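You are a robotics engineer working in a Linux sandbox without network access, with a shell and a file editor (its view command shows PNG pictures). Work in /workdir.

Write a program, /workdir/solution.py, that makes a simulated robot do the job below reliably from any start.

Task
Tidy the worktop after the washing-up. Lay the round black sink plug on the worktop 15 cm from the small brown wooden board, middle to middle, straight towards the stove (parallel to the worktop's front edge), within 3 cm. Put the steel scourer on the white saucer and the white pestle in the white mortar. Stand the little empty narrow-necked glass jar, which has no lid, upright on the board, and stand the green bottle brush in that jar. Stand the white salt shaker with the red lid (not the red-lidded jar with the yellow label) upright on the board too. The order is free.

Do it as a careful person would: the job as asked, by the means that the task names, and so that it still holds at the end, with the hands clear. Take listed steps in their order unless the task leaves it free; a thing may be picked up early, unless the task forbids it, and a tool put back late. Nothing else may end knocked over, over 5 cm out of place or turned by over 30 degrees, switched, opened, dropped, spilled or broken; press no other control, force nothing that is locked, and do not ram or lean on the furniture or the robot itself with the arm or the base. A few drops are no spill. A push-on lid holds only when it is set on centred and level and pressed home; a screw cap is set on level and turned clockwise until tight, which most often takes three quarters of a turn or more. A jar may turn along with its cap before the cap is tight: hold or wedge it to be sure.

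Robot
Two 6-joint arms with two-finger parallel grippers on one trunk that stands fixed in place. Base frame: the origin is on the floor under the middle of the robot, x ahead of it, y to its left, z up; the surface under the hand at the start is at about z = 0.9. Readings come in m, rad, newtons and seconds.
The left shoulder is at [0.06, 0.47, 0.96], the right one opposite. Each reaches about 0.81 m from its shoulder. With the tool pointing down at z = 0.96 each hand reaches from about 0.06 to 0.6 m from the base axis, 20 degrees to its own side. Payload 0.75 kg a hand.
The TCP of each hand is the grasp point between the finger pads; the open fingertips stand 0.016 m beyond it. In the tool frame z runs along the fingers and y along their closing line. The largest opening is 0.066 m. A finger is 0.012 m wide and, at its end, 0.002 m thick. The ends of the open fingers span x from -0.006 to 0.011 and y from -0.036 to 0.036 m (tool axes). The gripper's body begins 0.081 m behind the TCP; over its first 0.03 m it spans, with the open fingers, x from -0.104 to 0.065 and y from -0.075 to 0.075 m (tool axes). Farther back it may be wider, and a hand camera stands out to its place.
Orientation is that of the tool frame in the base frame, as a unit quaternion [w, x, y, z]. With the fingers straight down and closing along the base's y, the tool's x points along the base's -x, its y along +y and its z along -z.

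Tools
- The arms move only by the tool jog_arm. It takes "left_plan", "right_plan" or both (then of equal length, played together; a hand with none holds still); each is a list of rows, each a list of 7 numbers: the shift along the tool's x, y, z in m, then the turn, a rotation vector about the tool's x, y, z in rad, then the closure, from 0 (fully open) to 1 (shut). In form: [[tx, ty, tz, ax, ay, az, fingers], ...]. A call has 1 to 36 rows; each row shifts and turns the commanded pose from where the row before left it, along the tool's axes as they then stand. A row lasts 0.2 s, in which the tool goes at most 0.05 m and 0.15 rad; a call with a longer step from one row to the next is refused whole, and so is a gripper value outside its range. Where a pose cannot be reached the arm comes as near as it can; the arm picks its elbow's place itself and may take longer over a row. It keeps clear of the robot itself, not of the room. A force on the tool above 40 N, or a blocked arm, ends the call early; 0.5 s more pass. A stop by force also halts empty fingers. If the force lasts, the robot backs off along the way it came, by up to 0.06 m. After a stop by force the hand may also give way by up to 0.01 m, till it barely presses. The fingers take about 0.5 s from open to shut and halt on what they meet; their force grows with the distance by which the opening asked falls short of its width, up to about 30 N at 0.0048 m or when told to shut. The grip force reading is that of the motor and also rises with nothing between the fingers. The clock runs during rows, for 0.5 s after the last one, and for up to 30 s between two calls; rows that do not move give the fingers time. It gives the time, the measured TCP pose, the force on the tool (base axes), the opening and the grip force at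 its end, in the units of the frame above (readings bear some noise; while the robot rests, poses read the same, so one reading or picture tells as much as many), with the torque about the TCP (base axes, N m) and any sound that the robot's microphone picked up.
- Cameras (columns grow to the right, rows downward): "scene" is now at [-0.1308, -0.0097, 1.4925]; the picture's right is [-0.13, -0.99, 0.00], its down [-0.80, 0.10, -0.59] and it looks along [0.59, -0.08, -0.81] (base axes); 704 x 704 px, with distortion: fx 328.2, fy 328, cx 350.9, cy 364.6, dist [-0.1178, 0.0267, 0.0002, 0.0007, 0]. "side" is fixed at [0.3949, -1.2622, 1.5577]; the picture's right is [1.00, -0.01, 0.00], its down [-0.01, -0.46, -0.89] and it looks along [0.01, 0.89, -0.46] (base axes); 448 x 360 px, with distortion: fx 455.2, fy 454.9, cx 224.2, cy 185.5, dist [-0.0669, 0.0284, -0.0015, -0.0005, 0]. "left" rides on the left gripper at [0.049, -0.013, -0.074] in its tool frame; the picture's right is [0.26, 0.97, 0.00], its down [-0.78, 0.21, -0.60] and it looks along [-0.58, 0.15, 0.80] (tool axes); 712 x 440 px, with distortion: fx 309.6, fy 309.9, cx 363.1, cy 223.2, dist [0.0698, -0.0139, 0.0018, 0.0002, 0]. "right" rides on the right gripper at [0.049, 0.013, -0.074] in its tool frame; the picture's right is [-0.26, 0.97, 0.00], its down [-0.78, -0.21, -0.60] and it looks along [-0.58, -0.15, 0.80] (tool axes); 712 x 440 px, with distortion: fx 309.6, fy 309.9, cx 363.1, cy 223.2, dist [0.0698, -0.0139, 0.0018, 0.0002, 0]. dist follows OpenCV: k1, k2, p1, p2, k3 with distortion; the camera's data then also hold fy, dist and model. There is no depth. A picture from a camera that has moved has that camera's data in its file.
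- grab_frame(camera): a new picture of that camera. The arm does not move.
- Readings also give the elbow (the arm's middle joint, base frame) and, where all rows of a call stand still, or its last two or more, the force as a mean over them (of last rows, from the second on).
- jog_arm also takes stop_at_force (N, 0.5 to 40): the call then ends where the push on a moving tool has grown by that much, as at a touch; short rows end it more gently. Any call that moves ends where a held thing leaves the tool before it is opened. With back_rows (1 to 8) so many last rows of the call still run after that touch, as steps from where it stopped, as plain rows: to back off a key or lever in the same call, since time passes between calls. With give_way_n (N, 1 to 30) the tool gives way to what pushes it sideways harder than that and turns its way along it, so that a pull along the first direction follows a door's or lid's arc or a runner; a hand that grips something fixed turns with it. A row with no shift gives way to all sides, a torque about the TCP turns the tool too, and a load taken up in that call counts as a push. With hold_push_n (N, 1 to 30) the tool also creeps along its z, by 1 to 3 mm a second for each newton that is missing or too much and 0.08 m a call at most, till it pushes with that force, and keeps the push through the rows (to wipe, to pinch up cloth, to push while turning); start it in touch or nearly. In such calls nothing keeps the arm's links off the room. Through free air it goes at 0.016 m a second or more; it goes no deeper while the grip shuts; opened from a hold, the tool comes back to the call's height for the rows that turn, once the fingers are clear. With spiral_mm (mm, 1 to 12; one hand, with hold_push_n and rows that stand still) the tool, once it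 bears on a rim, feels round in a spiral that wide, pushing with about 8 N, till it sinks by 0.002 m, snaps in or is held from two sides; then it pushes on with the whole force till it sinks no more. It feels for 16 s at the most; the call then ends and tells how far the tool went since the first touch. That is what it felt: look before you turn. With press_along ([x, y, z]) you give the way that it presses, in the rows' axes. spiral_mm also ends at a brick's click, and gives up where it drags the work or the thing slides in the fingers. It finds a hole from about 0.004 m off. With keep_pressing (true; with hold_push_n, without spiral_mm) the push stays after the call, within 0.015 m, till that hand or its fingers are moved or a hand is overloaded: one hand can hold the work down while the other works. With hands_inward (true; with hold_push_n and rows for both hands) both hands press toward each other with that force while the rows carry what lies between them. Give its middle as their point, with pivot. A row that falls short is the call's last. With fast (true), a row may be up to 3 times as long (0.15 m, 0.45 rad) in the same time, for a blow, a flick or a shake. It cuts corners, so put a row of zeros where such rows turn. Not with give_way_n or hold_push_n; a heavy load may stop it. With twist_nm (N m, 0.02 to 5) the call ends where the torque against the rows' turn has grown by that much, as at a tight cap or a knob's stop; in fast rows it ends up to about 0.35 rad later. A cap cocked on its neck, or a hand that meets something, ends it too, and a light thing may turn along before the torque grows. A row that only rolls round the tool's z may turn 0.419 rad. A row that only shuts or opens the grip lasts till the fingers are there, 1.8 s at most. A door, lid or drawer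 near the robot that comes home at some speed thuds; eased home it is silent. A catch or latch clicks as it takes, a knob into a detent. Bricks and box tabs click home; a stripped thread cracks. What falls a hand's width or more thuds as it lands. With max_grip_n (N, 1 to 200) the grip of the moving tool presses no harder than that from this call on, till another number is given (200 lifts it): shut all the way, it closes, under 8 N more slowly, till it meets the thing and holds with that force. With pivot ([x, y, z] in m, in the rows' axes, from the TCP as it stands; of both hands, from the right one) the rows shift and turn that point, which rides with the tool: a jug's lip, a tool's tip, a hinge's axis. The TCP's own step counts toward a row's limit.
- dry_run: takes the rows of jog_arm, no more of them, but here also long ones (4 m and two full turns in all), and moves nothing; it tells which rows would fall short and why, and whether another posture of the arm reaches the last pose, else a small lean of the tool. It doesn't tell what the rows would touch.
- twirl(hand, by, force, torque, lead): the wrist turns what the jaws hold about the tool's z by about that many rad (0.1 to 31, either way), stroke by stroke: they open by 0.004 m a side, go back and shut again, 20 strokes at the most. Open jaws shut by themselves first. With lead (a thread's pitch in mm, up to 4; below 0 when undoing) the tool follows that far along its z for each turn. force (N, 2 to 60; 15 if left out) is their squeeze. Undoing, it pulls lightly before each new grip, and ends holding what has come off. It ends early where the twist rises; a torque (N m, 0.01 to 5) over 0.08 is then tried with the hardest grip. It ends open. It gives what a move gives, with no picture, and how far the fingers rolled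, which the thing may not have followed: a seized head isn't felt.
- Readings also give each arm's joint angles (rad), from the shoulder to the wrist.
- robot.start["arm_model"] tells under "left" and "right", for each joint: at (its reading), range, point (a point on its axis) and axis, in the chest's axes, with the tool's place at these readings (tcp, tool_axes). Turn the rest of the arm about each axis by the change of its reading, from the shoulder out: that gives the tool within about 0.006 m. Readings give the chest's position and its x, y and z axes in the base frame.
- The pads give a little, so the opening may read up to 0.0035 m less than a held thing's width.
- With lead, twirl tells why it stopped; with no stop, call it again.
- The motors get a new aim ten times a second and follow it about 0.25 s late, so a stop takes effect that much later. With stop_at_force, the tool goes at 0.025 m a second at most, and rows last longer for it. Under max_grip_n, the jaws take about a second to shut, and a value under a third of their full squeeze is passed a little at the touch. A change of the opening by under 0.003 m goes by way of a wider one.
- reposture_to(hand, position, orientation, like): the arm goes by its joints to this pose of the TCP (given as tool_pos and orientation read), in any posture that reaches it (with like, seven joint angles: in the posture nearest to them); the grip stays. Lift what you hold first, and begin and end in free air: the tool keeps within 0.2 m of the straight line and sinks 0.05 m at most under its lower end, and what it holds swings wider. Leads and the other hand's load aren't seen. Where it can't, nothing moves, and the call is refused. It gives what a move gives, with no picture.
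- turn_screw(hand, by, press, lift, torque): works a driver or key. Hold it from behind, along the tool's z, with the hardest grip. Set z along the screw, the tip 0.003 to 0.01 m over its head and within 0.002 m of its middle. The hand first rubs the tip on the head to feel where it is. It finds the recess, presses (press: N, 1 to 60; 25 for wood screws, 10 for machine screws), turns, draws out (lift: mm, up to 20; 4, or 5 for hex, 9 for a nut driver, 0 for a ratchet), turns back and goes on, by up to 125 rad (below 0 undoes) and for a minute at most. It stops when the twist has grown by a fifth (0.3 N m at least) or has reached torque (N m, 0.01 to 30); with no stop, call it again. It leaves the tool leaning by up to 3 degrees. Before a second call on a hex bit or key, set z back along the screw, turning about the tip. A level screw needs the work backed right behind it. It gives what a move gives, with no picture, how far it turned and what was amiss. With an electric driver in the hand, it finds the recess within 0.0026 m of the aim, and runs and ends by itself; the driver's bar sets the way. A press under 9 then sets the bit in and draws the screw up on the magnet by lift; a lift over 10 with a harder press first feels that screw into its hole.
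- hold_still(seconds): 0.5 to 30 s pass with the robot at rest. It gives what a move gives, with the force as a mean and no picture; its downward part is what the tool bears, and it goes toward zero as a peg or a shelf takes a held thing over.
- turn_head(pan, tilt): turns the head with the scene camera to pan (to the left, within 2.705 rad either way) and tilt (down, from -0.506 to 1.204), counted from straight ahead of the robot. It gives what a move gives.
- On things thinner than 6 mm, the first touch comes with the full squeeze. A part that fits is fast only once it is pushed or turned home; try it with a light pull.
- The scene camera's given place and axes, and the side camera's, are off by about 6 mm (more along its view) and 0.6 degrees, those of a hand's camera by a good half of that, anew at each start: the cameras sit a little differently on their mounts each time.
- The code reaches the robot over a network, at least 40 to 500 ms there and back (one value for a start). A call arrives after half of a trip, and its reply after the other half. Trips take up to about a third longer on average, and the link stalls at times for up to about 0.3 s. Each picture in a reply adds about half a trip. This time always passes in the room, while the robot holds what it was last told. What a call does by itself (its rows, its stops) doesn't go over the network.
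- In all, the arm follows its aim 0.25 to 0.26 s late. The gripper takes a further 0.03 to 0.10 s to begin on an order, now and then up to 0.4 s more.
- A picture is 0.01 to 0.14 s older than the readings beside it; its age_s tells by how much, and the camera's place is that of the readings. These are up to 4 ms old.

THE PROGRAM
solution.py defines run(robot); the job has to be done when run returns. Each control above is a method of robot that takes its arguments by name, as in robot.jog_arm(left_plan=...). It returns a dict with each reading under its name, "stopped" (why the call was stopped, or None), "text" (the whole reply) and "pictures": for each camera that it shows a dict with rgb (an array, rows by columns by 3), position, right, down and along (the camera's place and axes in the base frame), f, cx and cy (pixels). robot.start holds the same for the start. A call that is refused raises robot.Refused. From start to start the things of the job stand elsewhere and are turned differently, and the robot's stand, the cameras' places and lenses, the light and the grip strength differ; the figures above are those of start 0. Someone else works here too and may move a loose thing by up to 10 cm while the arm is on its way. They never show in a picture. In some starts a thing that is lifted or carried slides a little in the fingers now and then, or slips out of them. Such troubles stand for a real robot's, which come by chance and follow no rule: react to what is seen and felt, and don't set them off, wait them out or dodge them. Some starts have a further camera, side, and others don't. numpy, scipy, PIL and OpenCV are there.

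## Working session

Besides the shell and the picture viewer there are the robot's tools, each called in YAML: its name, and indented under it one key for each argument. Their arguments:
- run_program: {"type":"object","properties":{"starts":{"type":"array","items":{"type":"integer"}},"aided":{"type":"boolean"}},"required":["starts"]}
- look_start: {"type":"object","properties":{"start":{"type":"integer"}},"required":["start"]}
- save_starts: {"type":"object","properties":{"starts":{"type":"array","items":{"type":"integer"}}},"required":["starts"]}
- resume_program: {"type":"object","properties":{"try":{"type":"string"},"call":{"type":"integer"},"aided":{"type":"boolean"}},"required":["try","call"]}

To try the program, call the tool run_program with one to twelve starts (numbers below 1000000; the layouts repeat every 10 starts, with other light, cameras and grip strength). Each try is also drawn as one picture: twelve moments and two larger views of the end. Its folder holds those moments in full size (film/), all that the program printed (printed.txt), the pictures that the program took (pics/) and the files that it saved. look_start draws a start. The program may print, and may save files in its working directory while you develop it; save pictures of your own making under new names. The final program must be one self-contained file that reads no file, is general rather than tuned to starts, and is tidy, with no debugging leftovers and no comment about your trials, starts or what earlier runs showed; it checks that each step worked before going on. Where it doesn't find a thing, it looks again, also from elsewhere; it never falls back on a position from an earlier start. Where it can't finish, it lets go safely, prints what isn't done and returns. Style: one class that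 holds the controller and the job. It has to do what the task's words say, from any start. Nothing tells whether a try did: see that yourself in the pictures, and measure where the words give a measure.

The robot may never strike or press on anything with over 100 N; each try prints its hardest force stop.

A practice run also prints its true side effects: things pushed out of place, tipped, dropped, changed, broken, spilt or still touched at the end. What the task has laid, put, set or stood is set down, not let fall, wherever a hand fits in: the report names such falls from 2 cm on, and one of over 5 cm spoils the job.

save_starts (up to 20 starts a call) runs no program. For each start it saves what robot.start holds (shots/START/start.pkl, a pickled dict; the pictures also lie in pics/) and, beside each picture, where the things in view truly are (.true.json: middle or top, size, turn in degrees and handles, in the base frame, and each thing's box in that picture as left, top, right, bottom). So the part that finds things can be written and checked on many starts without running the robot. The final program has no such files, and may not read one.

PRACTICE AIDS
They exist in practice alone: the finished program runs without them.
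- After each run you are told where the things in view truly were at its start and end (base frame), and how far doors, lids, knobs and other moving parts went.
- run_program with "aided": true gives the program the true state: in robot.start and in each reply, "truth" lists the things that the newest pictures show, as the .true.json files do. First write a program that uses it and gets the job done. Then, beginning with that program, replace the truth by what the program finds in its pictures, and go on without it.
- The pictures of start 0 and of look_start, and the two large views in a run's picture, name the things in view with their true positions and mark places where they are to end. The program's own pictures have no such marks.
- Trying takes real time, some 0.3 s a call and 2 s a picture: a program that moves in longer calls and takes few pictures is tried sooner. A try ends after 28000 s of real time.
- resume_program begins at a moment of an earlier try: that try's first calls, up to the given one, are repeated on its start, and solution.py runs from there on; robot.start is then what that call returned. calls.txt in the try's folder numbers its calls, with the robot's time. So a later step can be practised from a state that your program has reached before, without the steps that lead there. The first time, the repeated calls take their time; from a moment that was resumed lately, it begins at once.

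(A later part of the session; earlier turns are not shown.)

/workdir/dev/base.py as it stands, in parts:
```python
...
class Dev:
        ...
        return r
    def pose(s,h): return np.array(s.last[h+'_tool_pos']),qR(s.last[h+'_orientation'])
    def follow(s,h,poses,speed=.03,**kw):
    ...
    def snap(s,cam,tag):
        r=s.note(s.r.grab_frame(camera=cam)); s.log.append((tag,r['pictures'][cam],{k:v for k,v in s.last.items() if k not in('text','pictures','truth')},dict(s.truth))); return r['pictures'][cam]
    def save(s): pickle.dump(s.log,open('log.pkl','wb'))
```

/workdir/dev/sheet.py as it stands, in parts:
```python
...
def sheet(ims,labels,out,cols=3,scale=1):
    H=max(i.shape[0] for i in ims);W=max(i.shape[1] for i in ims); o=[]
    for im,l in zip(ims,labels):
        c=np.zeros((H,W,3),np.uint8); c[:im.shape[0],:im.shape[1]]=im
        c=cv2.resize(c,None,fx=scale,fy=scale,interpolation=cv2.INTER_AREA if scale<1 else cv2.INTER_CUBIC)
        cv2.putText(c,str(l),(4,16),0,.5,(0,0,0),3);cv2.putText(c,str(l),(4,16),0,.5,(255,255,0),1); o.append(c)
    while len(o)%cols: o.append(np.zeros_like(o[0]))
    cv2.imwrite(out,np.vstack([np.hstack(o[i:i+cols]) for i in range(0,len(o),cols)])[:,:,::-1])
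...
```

View /workdir/tmp/s.png

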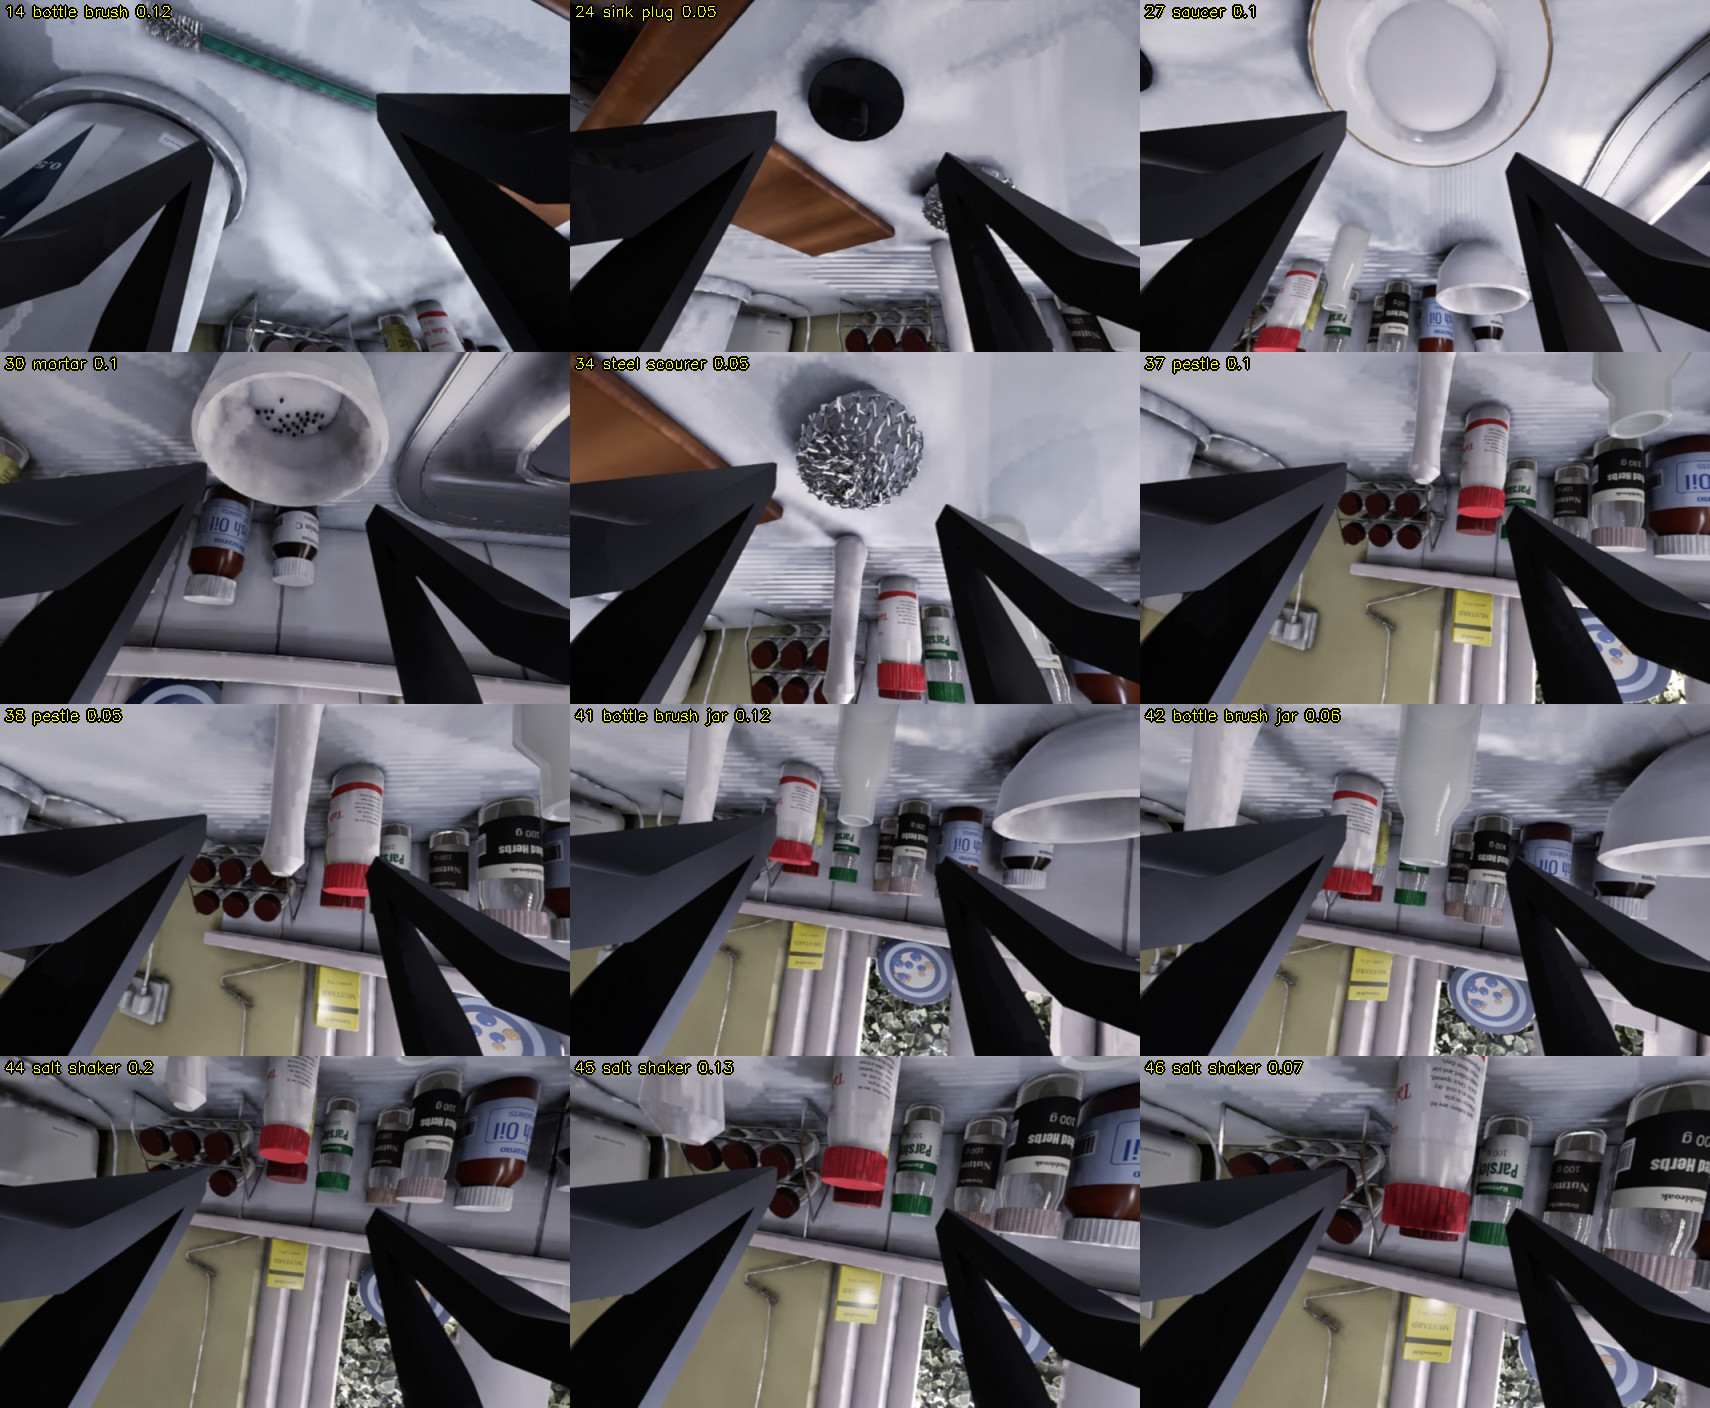

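```bash
cd /workdir; cat > dev/geo.py <<'E'
import numpy as np, cv2, pickle
from scipy.spatial.transform import Rotation as Rot
np.set_printoptions(precision=4,suppress=True,linewidth=200)
def camR(c): 
    R=np.array([c['right'],c['down'],c['along']],float); U,_,V=np.linalg.svd(R); return U@V
def proj(c,P,R=None,t=None):
    R=camR(c) if R is None else R; t=np.array(c['position']) if t is None else t
    Q=(np.asarray(P)-t)@R.T; x=Q[...,0]/Q[...,2]; y=Q[...,1]/Q[...,2]; k1,k2,p1,p2,k3=c['dist']; r=x*x+y*y; g=1+k1*r+k2*r*r+k3*r**3
    return np.stack([c['f']*(x*g+2*p1*x*y+p2*(r+2*x*x))+c['cx'],c['fy']*(y*g+p1*(r+2*y*y)+2*p2*x*y)+c['cy']],-1)
def rays(c,uv):
    K=np.array([[c['f'],0,c['cx']],[0,c['fy'],c['cy']],[0,0,1]])
    n=cv2.undistortPointsIter(np.asarray(uv,float).reshape(-1,1,2),K,np.array(c['dist'],float),None,None,(3,30,1e-8)).reshape(-1,2)
    return np.c_[n,np.ones(len(n))]@camR(c)
def circ(c,r,z,n=60):
    a=np.linspace(0,2*np.pi,n); return np.c_[c[0]+r*np.cos(a),c[1]+r*np.sin(a),np.full(n,z)]
def wires(T):
    o=[]
    for k,rings in {'sink plug':[(.025,.902)],'saucer':[(.075,.92)],'mortar':[(.06,.967)],'pestle':[(.016,.915),(.01,1.015)],'bottle brush jar':[(.0215,.9),(.013,.992)],'salt shaker':[(.024,.9),(.025,1.015)],'steel scourer':[(.03,.915)]}.items():
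        if k in T: o+=[circ(T[k]['centre'],r,z) for r,z in rings]
    if 'small wooden board' in T:
        b=np.array(T['small wooden board']['centre']); C=np.array([[-1,-1],[1,-1],[1,1],[-1,1],[-1,-1]])*[.085,.06]+b[:2]
        o.append(np.vstack([np.c_[np.linspace(C[i],C[i+1],10),np.full(10,.912)] for i in range(4)]))
    if 'bottle brush' in T:
        b=np.array(T['bottle brush']['centre']); o.append(np.linspace(b-[0,.095,0],b+[0,.095,0],10))
    return o
def draw(c,W,im=None,R=None,t=None,col=(0,255,0)):
    im=c['rgb'].copy() if im is None else im
    RR=camR(c) if R is None else R
    for w in W:
        Q=(w-np.array(c['position']))@RR.T
        if (Q[:,2]<.02).any() or (np.abs(Q[:,:2]/Q[:,2:])>1.7).any(): continue
        cv2.polylines(im,[np.int32(proj(c,w,R,t)*16)],False,col,1,cv2.LINE_AA,4)
    return im
E
cat > tmp/a.py <<'E'
import sys; sys.path.insert(0,'dev')
from geo import *; from sheet import sheet
L=pickle.load(open('runs/004_start5/log.pkl','rb'))
idx=[3,6,9,17,22,32]
sheet([draw(L[i][1],wires(L[i][3])) for i in idx],idx,'tmp/s.png',2,1)
E
python3 tmp/a.py
```

```text
(no output)
```

View /workdir/tmp/s.png

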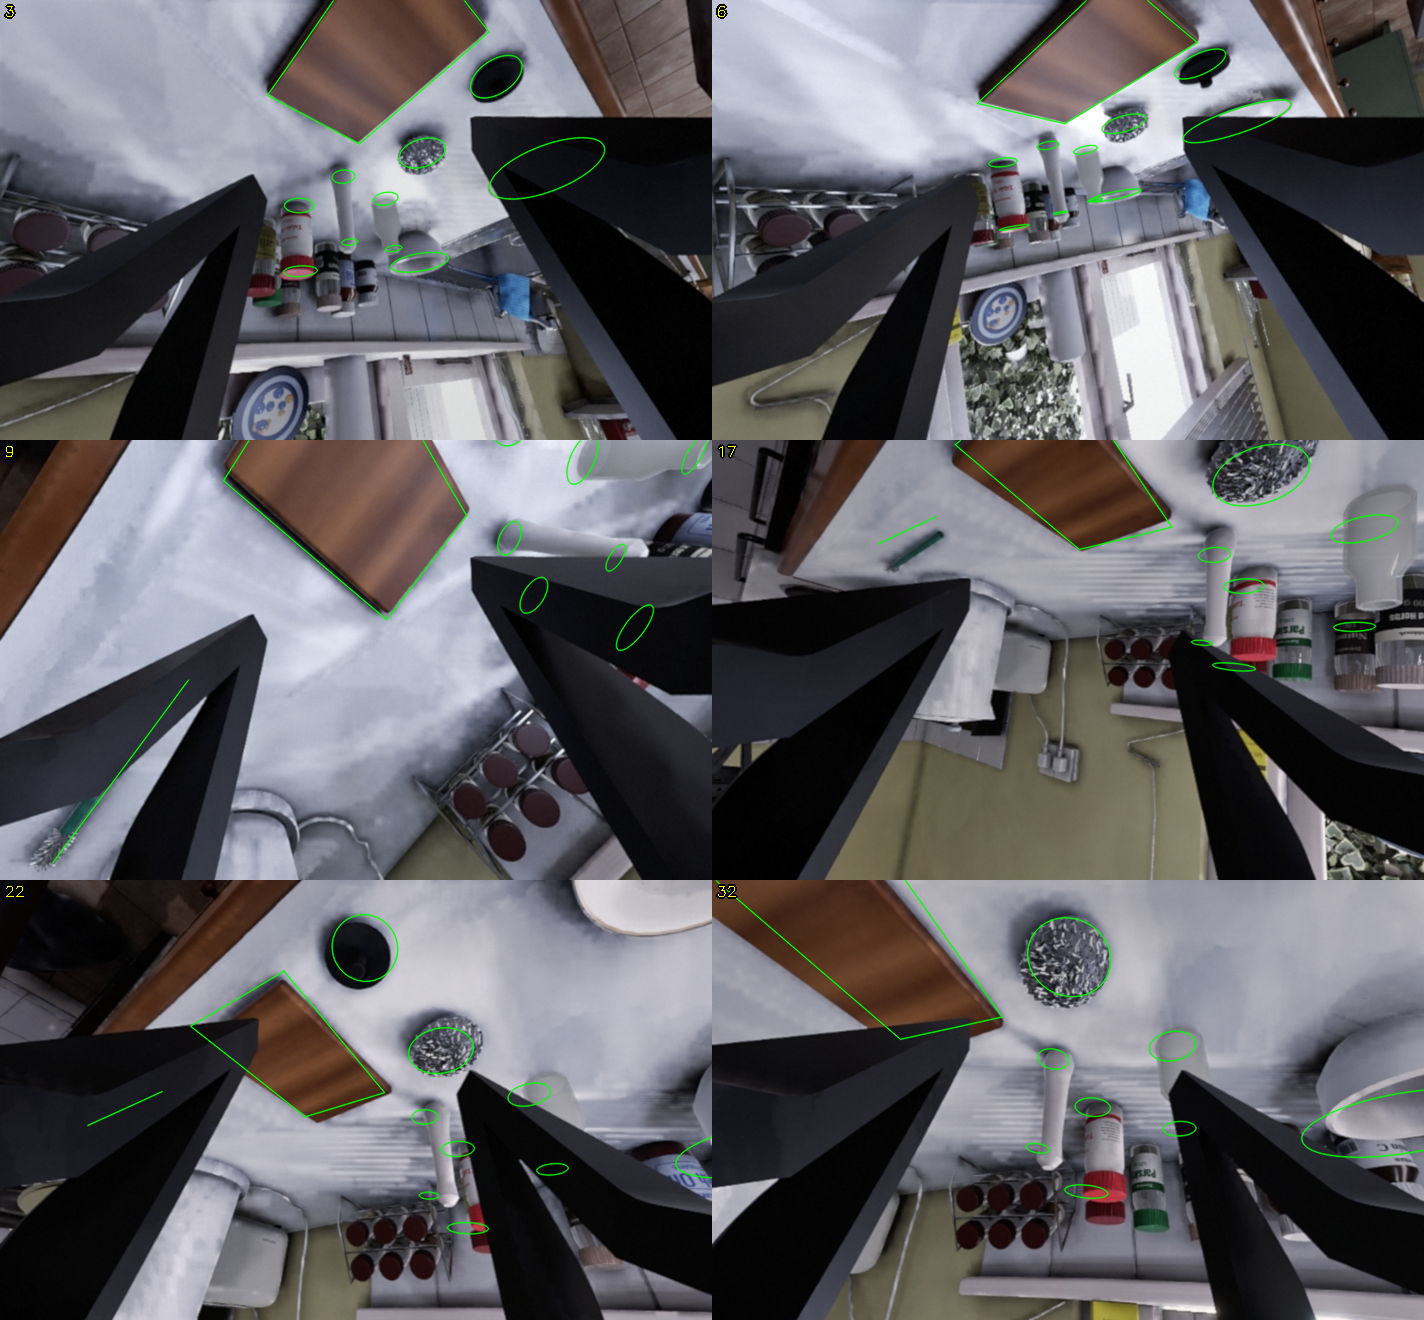

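```bash
cd /workdir; cat > dev/manh.py <<'E'
from geo import *
def qR(q): return Rot.from_quat([q[1],q[2],q[3],q[0]]).as_matrix()
def segs(c,minlen=18):
    g=cv2.cvtColor(c['rgb'],cv2.COLOR_RGB2GRAY)
    S=cv2.createLineSegmentDetector().detect(g)[0].reshape(-1,4)
    ln=np.hypot(*(S[:,:2]-S[:,2:]).T); S=S[ln>minlen]; ln=ln[ln>minlen]
    a=rays(c,S[:,:2]);b=rays(c,S[:,2:]); a/=np.linalg.norm(a,axis=1)[:,None]; b/=np.linalg.norm(b,axis=1)[:,None]
    n=np.cross(a,b); n/=np.linalg.norm(n,axis=1)[:,None]
    return S,ln,n,(a+b)/2
def manh(c,mask=None):
    S,ln,n,m=segs(c)
    if mask is not None:
        k=~mask[np.int32((S[:,1]+S[:,3])/2).clip(0,439),np.int32((S[:,0]+S[:,2])/2).clip(0,711)]; S,ln,n,m=S[k],ln[k],n[k],m[k]
    G=np.stack(np.meshgrid(*[np.radians(np.arange(-9,9.1,1.5))]*3),-1).reshape(-1,3)
    Rs=Rot.from_rotvec(G).as_matrix()
    e=np.abs(np.einsum('gij,nj->gni',Rs,n)).min(2)
    sc=(np.exp(-.5*(e/.015)**2)*np.minimum(ln,80)).sum(1)
    R=Rs[sc.argmax()]
    for s in [.015,.012,.01,.008,.007,.007,.007]:
        N=n@R.T; ax=np.abs(N).argmin(1); e=N[np.arange(len(N)),ax]; J=np.cross(N,np.eye(3)[ax])
        w=np.exp(-.5*(e/s)**2)*np.minimum(ln,80)
        H=(J*w[:,None]).T@J; d=-np.linalg.solve(H+np.eye(3),(J*w[:,None]).T@e); R=Rot.from_rotvec(d).as_matrix()@R
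    return R,np.linalg.eigvalsh(H),S,ax,np.abs(e)<.012
E
cat > tmp/a.py <<'E'
import sys; sys.path.insert(0,'dev')
from manh import *; from sheet import sheet
L=pickle.load(open('runs/004_start5/log.pkl','rb'))
ims=[];lab=[]
masks={}
for h,rg in (('right',range(3,17)),('left',range(17,48))):
    st=np.array([L[i][1]['rgb'].max(2) for i in rg if L[i][1]['rgb'].shape[0]==440]); masks[h]=cv2.dilate(np.uint8(st.max(0)<125),np.ones((9,9)))>0
for i,(tag,c,r,T) in enumerate(L):
    if 'rgb' not in c: continue
    h='right' if i<17 else 'left'
    hand=c['rgb'].shape[0]==440
    R,ev,S,ax,inl=manh(c,masks[h] if hand else None)
    rv=np.degrees(Rot.from_matrix(R).as_rotvec())
    if hand:
        Rt=qR(r[h+'_orientation']); print(i,h,'base',rv.round(1),'tool',(Rt.T@rv).round(1),ev.round(),np.round(r[h+'_joint angles'],2))
    elif i<9: print(i,'scene',rv.round(2),ev.round())
    if i in(1,6,22,37):
        im=c['rgb'].copy()
        for s,a,k in zip(S,ax,inl):
            if k: cv2.line(im,np.int32(s[:2]),np.int32(s[2:]),[(255,0,0),(0,255,0),(0,0,255)][a],1)
        ims.append(im[:440]);lab.append(i)
sheet(ims,lab,'tmp/s.png',2,1)
E
python3 tmp/a.py
```

```text
1 scene [ 0.08  0.63 -0.03] [ 555. 1034. 3778.]
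2 scene [-1.24 -0.35 -4.16] [ 148.  298. 1687.]
3 right base [-0.4  0.6  0.8] tool [-0.7  0.7 -0.6] [ 387.  831. 1092.] [ 0.96  0.23  0.    1.12 -0.01  1.31  0.  ]
4 right base [-0.2  0.4  0.7] tool [-0.6  0.4 -0.5] [ 460.  687. 1046.] [ 0.96  0.33  0.    1.17 -0.01  1.15 -0.  ]
5 scene [ 0.11  0.66 -0.04] [ 596. 1015. 4001.]
6 right base [-0.5  0.1  0.4] tool [-0.2  0.4 -0.4] [ 516.  746. 1243.] [ 0.97 -0.2   0.    2.04 -0.03  0.44  0.02]
7 right base [-0.7 -0.1  0.1] tool [ 0.2  0.5 -0.5] [ 407.  587. 1107.] [ 0.97 -0.01  0.    1.97 -0.03  0.3   0.02]
8 scene [0.12 0.64 0.07] [ 539. 1045. 3648.]
9 right base [-0.9 -3.1  0.6] tool [-0.8 -2.5 -1.9] [ 44. 283. 524.] [ 0.96  0.3   0.    1.17 -0.01  1.18  1.5 ]
11 right base [-0.6  0.9  0.8] tool [-1.  -0.6 -0.5] [ 314.  864. 1230.] [ 0.97  0.3   0.    1.16 -0.01  1.19 -1.49]
13 right base [-0.1  4.9  0.6] tool [-2.8  4.  -0.4] [ 48. 257. 749.] [ 0.62  0.04  0.    1.38 -0.01  1.63  0.  ]
14 right base [-1.6  3.9 -0.4] tool [-0.9  4.1  0.5] [ 32. 206. 514.] [ 0.62  0.04  0.    1.62 -0.01  1.38  0.01]
15 right base [ 5.8 -7.4  2.7] tool [-0.8 -9.4 -2.6] [ 39.  78. 508.] [ 0.61  0.09  0.    1.76 -0.01  1.19  0.01]
17 left base [ 3.2 -2.7 -4. ] tool [0.  0.6 5.7] [360. 555. 802.] [ 0.86 -0.43  0.    2.1  -0.01  0.67  0.01]
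18 left base [ 3.  -2.8 -4.1] tool [0.1 0.4 5.8] [323. 591. 728.] [ 0.86 -0.22  0.    2.09 -0.02  0.48  0.02]
20 left base [ 3.4 -3.1  9.5] tool [-10.6   0.6  -0.3] [  67.  520. 1463.] [ 0.86 -0.84  0.    2.63 -0.01  0.26  0.  ]
22 left base [ 2.  -1.1 -5.3] tool [-0.4  0.6  5.7] [264. 313. 680.] [ 0.79 -0.18  0.    1.73 -0.    1.29  0.  ]
23 left base [-8.7 -1.2 -6.1] tool [ 6.9 -7.   4.2] [144. 320. 498.] [ 0.79 -0.08  0.    1.86 -0.    1.05 -0.  ]
24 left base [-6.  -1.6 -5.6] tool [ 4.7 -5.4  4.4] [160. 313. 461.] [ 0.78  0.02  0.    1.91 -0.    0.9   0.  ]
26 left base [-0.1 -2.5 -7.1] tool [ 0.8 -2.4  7.1] [172. 270. 504.] [ 0.28 -0.28  0.    1.8   0.    1.43  0.  ]
27 left base [ 0.7  2.3 -3.2] tool [0.6 2.4 3.2] [ 84. 281. 449.] [ 0.27 -0.23  0.    1.99  0.    1.17  0.  ]
29 left base [ 3.7  0.3 -4.8] tool [-1.   0.7  5.9] [ 198.  548. 1160.] [ 0.09  0.24  0.    1.17  0.01  1.23 -0.01]
30 left base [ 3.3  1.4 -4.2] tool [-0.8  1.8  5.2] [165. 616. 921.] [ 0.09  0.38  0.    1.19  0.01  1.07 -0.01]
32 left base [-4.4 -6.4  3.9] tool [-1.4 -7.7 -3.6] [ 42. 337. 566.] [ 0.59 -0.01  0.    1.59 -0.    1.18  0.  ]
33 left base [ 0.5 -0.3  9.9] tool [-4.5  0.1 -8.9] [ 134.  204. 1155.] [ 0.59  0.09  0.    1.67 -0.    0.98 -0.  ]
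34 left base [ 2.5  1.3 11.8] tool [ -5.9   2.6 -10.3] [  58.   98. 1710.] [ 0.6   0.19  0.    1.69 -0.    0.85 -0.  ]
36 left base [ 4.1 -1.7 -0.1] tool [-3.1  0.9  3.1] [  20.  208. 1329.] [ 0.58 -0.05  0.    1.64  0.    0.78 -0.01]
37 left base [ 4.1 -2.3  9.5] tool [-10.1   0.4  -3.3] [  99.  277. 1275.] [ 0.58  0.12  0.    1.59  0.    0.64 -0.  ]
38 left base [3.  3.  8.6] tool [-6.7  4.2 -5.4] [  86.  222. 1014.] [ 0.58  0.26  0.    1.51  0.    0.58 -0.  ]
40 left base [ 4.7 -1.4 -3.9] tool [-0.1  0.5  6.2] [  72.  265. 1542.] [ 0.39 -0.28  0.    2.02  0.02  0.53 -0.01]
41 left base [ 4.7 -1.1 -2.3] tool [-1.2  0.8  5.1] [ 106.  315. 1872.] [ 0.38 -0.06  0.    1.95  0.02  0.36 -0.01]
42 left base [ 4.7 -0.9 -2.1] tool [-1.3  1.   5. ] [ 141.  252. 1902.] [ 0.38  0.13  0.    1.84  0.01  0.28 -0.01]
44 left base [ 4.9 -1.3  3.1] tool [-5.3  1.1  2.4] [  97.  310. 1661.] [ 0.48  0.07  0.    1.7   0.01  0.38 -0.01]
45 left base [ 4.8 -1.5 -0.2] tool [-2.5  0.9  4.3] [ 125.  364. 1916.] [ 0.48  0.29  0.    1.53  0.02  0.34 -0.02]
46 left base [ 5.  -1.2  0.2] tool [-2.9  1.3  4.1] [ 103.  348. 1716.] [ 0.48  0.48  0.    1.34  0.01  0.33 -0.01]
```

View /workdir/tmp/s.png

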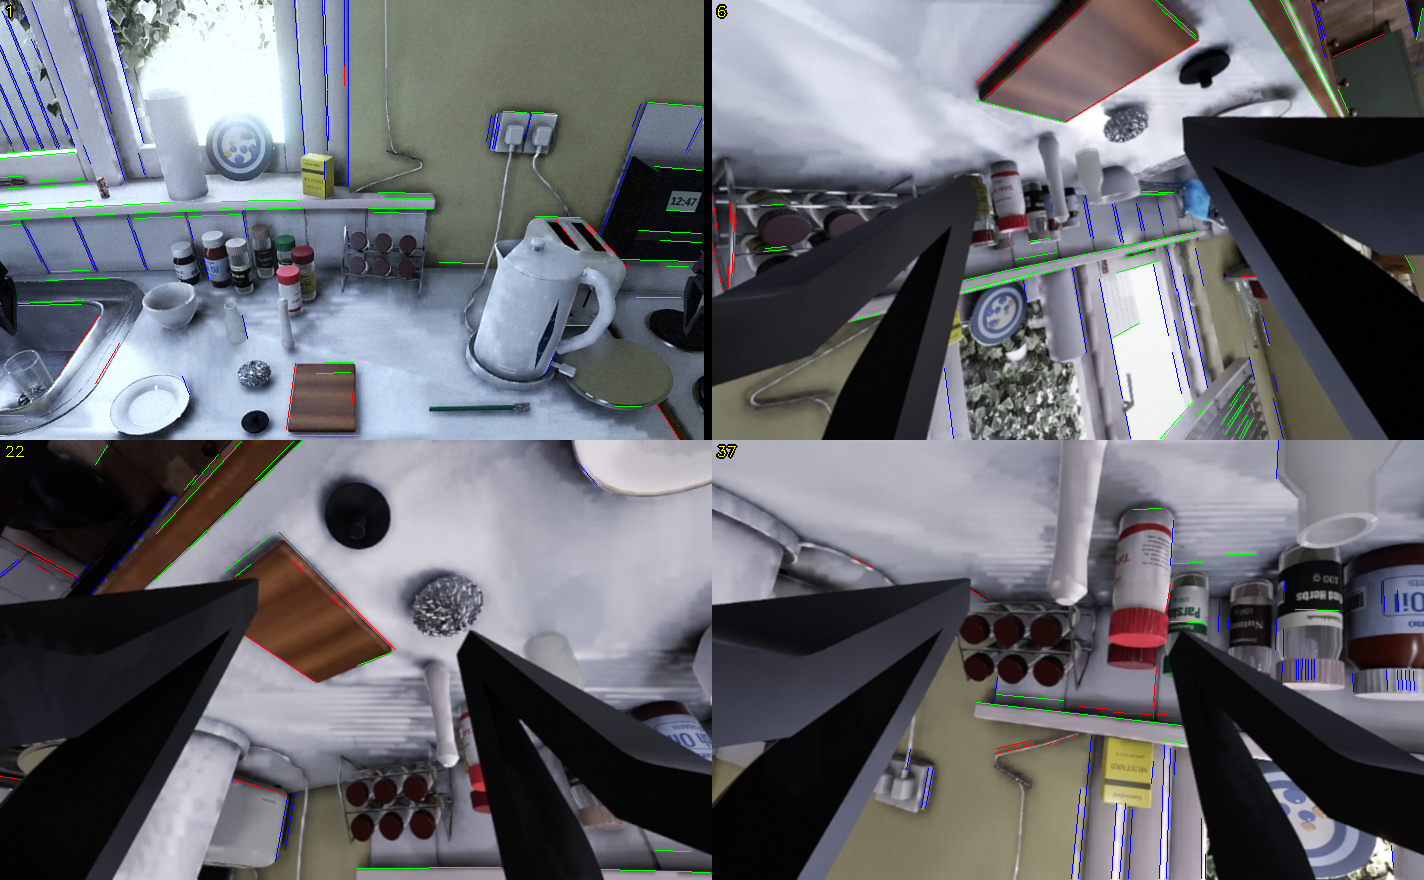

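```bash
cd /workdir; cat > dev/data.py <<'E'
import pickle,json
def shot(s):
    d=pickle.load(open(f'/workdir/shots/{s}/start.pkl','rb')); T={}
    for c in d['pictures']:
        for t in json.load(open(f'/workdir/shots/{s}/pics/000_{c}.true.json'))['things']: T[t['name']]=t
    return d,T
E
cat > tmp/a.py <<'E'
import sys; sys.path.insert(0,'dev')
from geo import *; from sheet import sheet; from data import shot
ims=[];lab=[]
for s in [0,1,2,3,4,5,7,10,13,15,17,19]:
    d,T=shot(s); c=d['pictures']['scene']
    m=(np.array(T['pestle']['centre'])+T['bottle brush jar']['centre'])/2
    u,v=np.int32(proj(c,m)); 
    rgb=c['rgb']; f=np.log(cv2.GaussianBlur(rgb.astype(np.float32),(0,0),.9)+8)
    g=f[...,1]-(f[...,0]+f[...,2])/2; w=f[...,0]-f[...,2]
    sl=np.s_[v-45:v+45,u-60:u+60]
    g=g[sl]-np.median(g[sl]); w=w[sl]-np.median(w[sl])
    o=np.hstack([rgb[sl],np.repeat(np.uint8((128+g*3000).clip(0,255))[...,None],3,2),np.repeat(np.uint8((128+w*1200).clip(0,255))[...,None],3,2)])
    ims.append(o);lab.append(s)
sheet(ims,lab,'tmp/s.png',2,2.2)
E
python3 tmp/a.py
```

```text
(no output)
```

View /workdir/tmp/s.png

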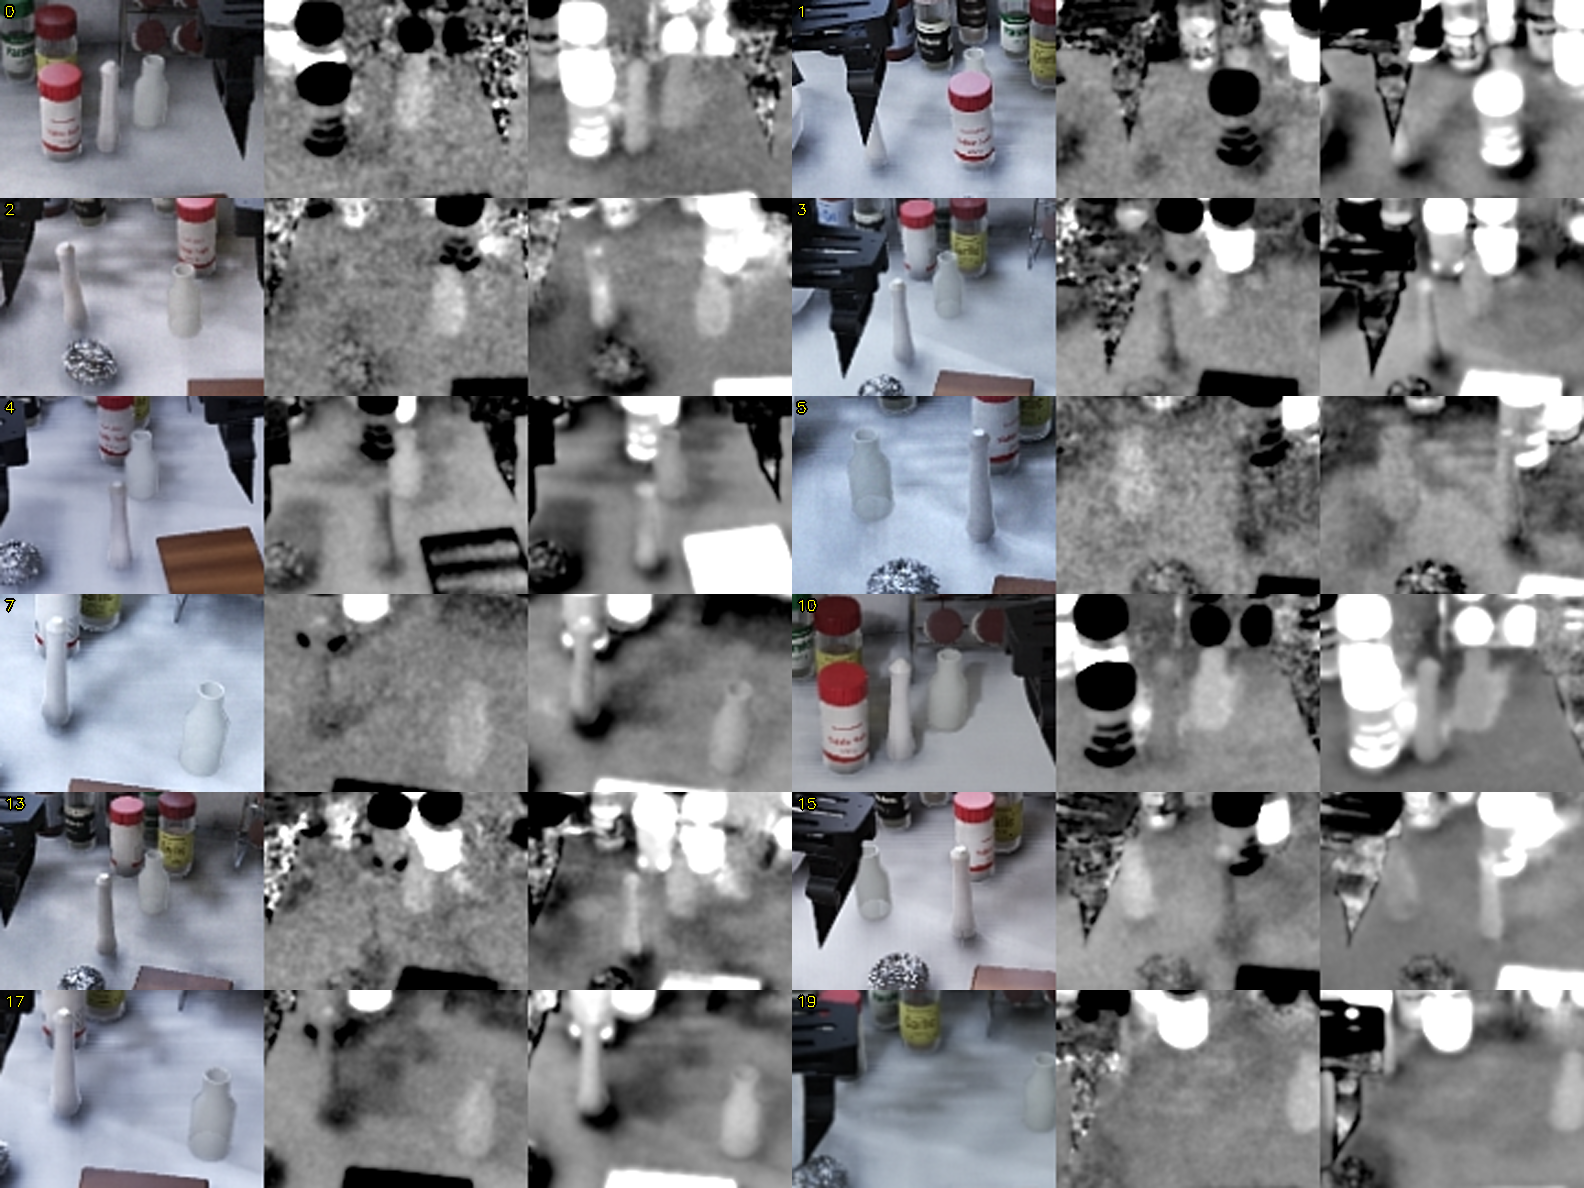

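```bash
cd /workdir; cat > tmp/a.py <<'E'
import sys; sys.path.insert(0,'dev')
from manh import *; from sheet import sheet
L=pickle.load(open('runs/004_start5/log.pkl','rb'))
def fixed(i):
    tag,c,r,T=L[i]; c=dict(c)
    if c['rgb'].shape[0]!=440: return c
    h='right' if i<17 else 'left'
    Rt=qR(r[h+'_orientation']); p=np.array(r[h+'_tool_pos'])
    D=Rot.from_rotvec(Rt@np.radians([0,.6,5.7] if h=='left' else [-.5,.5,-.5])).as_matrix()
    for k in('right','down','along'): c[k]=D@c[k]
    c['position']=p+D@(c['position']-p); return c
def side(i,name,W=.04,H=.135,s=4000):
    c=fixed(i); b=np.array(L[i][3][name]['centre']); b[2]=.9
    u=b-c['position']; u[2]=0; d=np.linalg.norm(u); u/=d; w=np.array([u[1],-u[0],0])
    X,Z=np.meshgrid(np.arange(-W,W,1/s),np.arange(H,-.02,-1/s))
    uv=proj(c,b+X[...,None]*w+Z[...,None]*np.array([0,0,1])).astype(np.float32)
    im=cv2.remap(c['rgb'],uv[...,0],uv[...,1],cv2.INTER_CUBIC)
    for z in np.arange(0,H,.01):
        y=int((H-z)*s); cv2.line(im,(0,y),(14,y),(255,255,0)); cv2.putText(im,'%d'%round(z*1000),(15,y+4),0,.35,(255,255,0))
        for x in np.arange(-W,W,.01): cv2.circle(im,(int((x+W)*s),y),1,(0,255,0),-1)
    print(i,name,'dist',round(d,3),'h',round(c['position'][2]-.9,3))
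    return im
ims=[side(34,'pestle'),side(38,'pestle'),side(27,'bottle brush jar'),side(42,'bottle brush jar'),side(38,'salt shaker')]
a=np.hstack(ims)
b=np.hstack([side(27,'mortar',.07,.08),side(7,'sink plug',.04,.08),side(7,'steel scourer',.05,.08),side(25,'sink plug',.04,.08)])
cv2.imwrite('tmp/s.png',np.vstack([a,b[:,:a.shape[1]]])[:,:,::-1])
E
python3 tmp/a.py
```

```text
34 pestle dist 0.204 h 0.116
38 pestle dist 0.125 h 0.152
27 bottle brush jar dist 0.318 h 0.175
42 bottle brush jar dist 0.138 h 0.115
38 salt shaker dist 0.238 h 0.152
27 mortar dist 0.36 h 0.175
7 sink plug dist 0.317 h 0.129
7 steel scourer dist 0.378 h 0.129
25 sink plug dist 0.508 h 0.608
```

View /workdir/tmp/s.png

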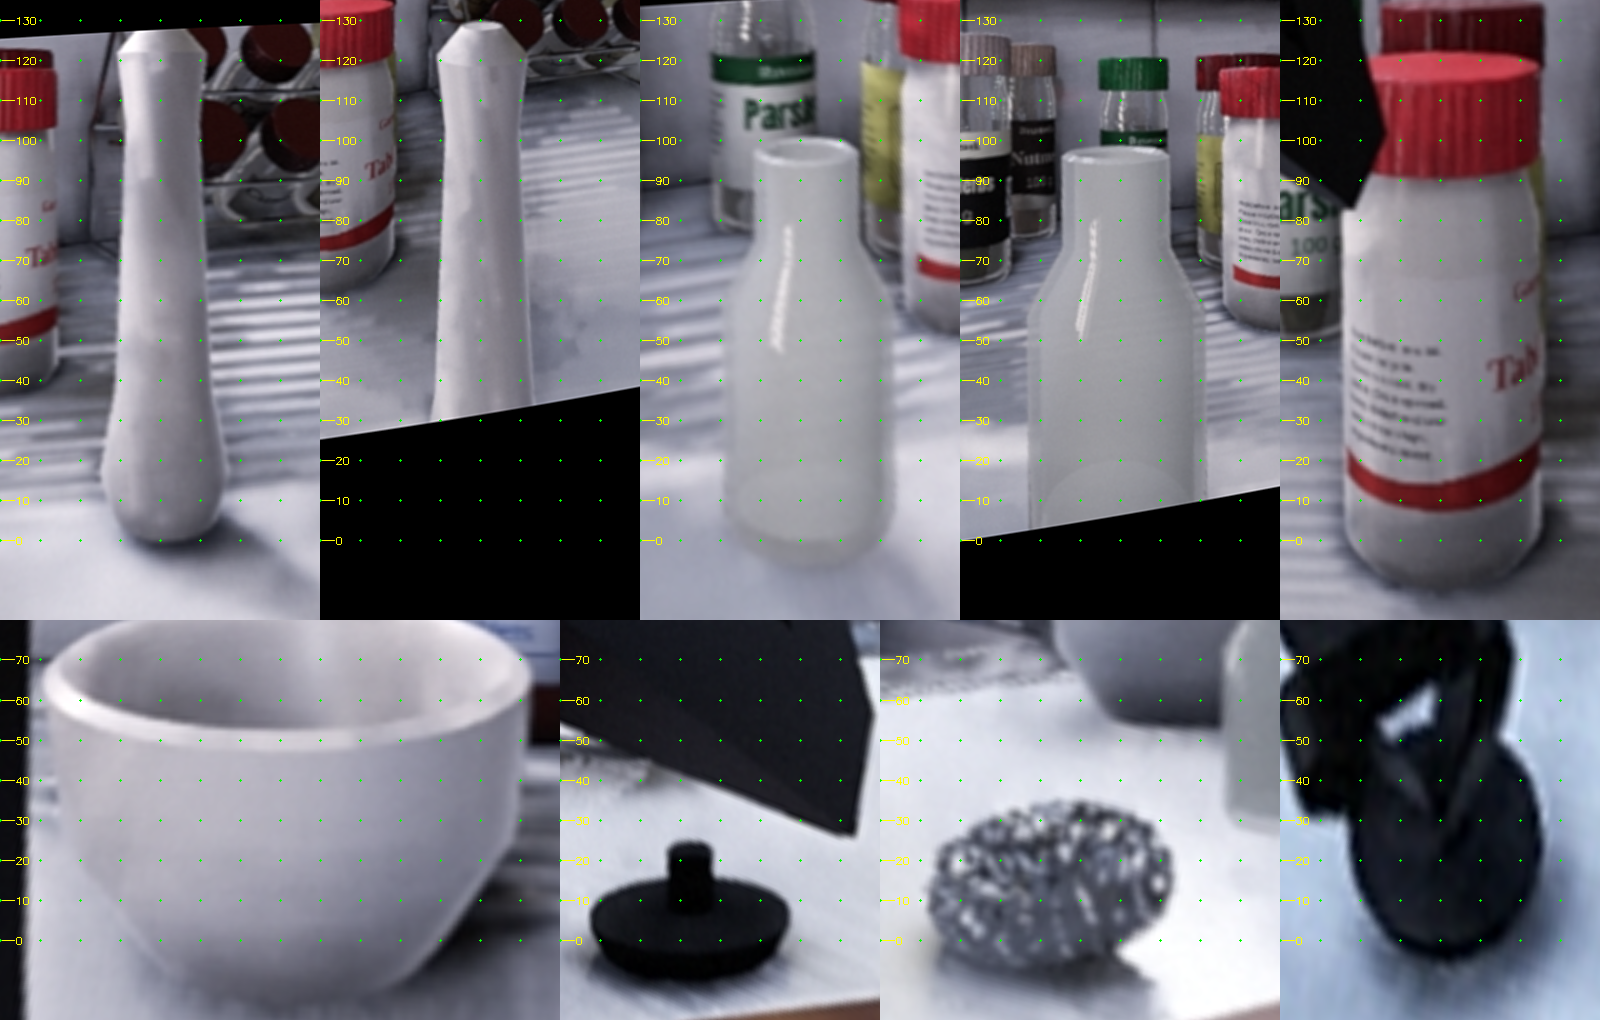

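```bash
cd /workdir; cat > tmp/a.py <<'E'
import sys; sys.path.insert(0,'dev')
from manh import *; from sheet import sheet; from data import shot
L=pickle.load(open('runs/004_start5/log.pkl','rb'))
def plane(c,p,R,ax,off=0,s=2000):
    A,Z=np.meshgrid(np.arange(-.13,.13,1/s),np.arange(-.27,.03,1/s))
    P=p+A[...,None]*R[:,ax]+Z[...,None]*R[:,2]+off*R[:,1-ax]
    uv=proj(c,P).astype(np.float32); im=cv2.remap(c['rgb'],uv[...,0],uv[...,1],cv2.INTER_CUBIC)
    im=np.uint8(255*(im/255)**.5)
    for z in np.arange(-.26,.03,.02):
        y=int((z+.27)*s); cv2.putText(im,'%d'%round(z*1000),(0,y+4),0,.35,(255,255,0))
        for x in np.arange(-.12,.13,.02): cv2.circle(im,(int((x+.13)*s),y),1,(0,255,0) if abs(x)>.001 else (255,0,0),-1)
    print((R.T@(c['position']-p)).round(2))
    return im
ims=[]
for i,h,ax in [(2,'right',0),(10,'right',0),(19,'left',0)]:
    t,c,r,T=L[i]; ims.append(plane(c,np.array(r[h+'_tool_pos']),qR(r[h+'_orientation']),ax))
for s,h,cam,ax in [(6,'right','scene',1),(9,'right','side',0),(5,'left','scene',1)]:
    d,T=shot(s); ims.append(plane(d['pictures'][cam],np.array(d[h+'_tool_pos']),qR(d[h+'_orientation']),ax))
sheet(ims,range(6),'tmp/s.png',3,1)
ims=[];lab=[]
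for s in range(8):
  for h in('left','right'):
    d,T=shot(s); c=d['pictures'][h]; p=np.array(d[h+'_tool_pos']);R=qR(d[h+'_orientation'])
    if s<2: print(h,R.T@(c['position']-p),camR(c)@R,c['f'],c['cx'],c['cy'])
    o=[]
    for sg in(-1,1):
        uv=proj(c,p+np.array([[-.006,sg*.033,.016],[.006,sg*.033,.016],[.011,sg*.033,.016],[0,sg*.033,0]])@R.T)
        u,v=np.int32(uv[0]); im=cv2.resize(np.uint8(255*(c['rgb'][v-45:v+35,u-40:u+40]/255)**.6),None,fx=2,fy=2,interpolation=cv2.INTER_CUBIC)
        for q in uv: cv2.circle(im,np.int32((q-[u-40,v-45]+.5)*2),2,(0,255,0),-1)
        o.append(im)
    ims.append(np.hstack(o));lab.append(f'{s}{h}')
sheet(ims,lab,'tmp/s2.png',4,1)
E
python3 tmp/a.py
```

```text
[-0.1   1.43 -0.02]
[ 0.41  0.01 -0.5 ]
[-0.21 -0.44 -0.46]
[ 0.4   0.09 -0.35]
[-0.24  0.97 -0.2 ]
[ 0.44 -0.26 -0.33]
left [ 0.0486 -0.0128 -0.0732] [[ 0.2569  0.9664 -0.0027]
 [-0.7753  0.2044 -0.5975]
 [-0.5769  0.1556  0.8018]] 309.6 363.1 223.2
right [ 0.0482  0.0118 -0.0744] [[-0.2552  0.9669 -0.0022]
 [-0.7744 -0.2058 -0.5984]
 [-0.579  -0.151   0.8012]] 309.6 363.1 223.2
left [ 0.0484 -0.0129 -0.0729] [[ 0.2541  0.9672 -0.0011]
 [-0.7756  0.2031 -0.5977]
 [-0.5779  0.1528  0.8017]] 309.6 363.1 223.2
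right [ 0.0492  0.0122 -0.0744] [[-0.2579  0.9662 -0.0008]
 [-0.7743 -0.2071 -0.5979]
 [-0.5779 -0.1536  0.8015]] 309.6 363.1 223.2
```

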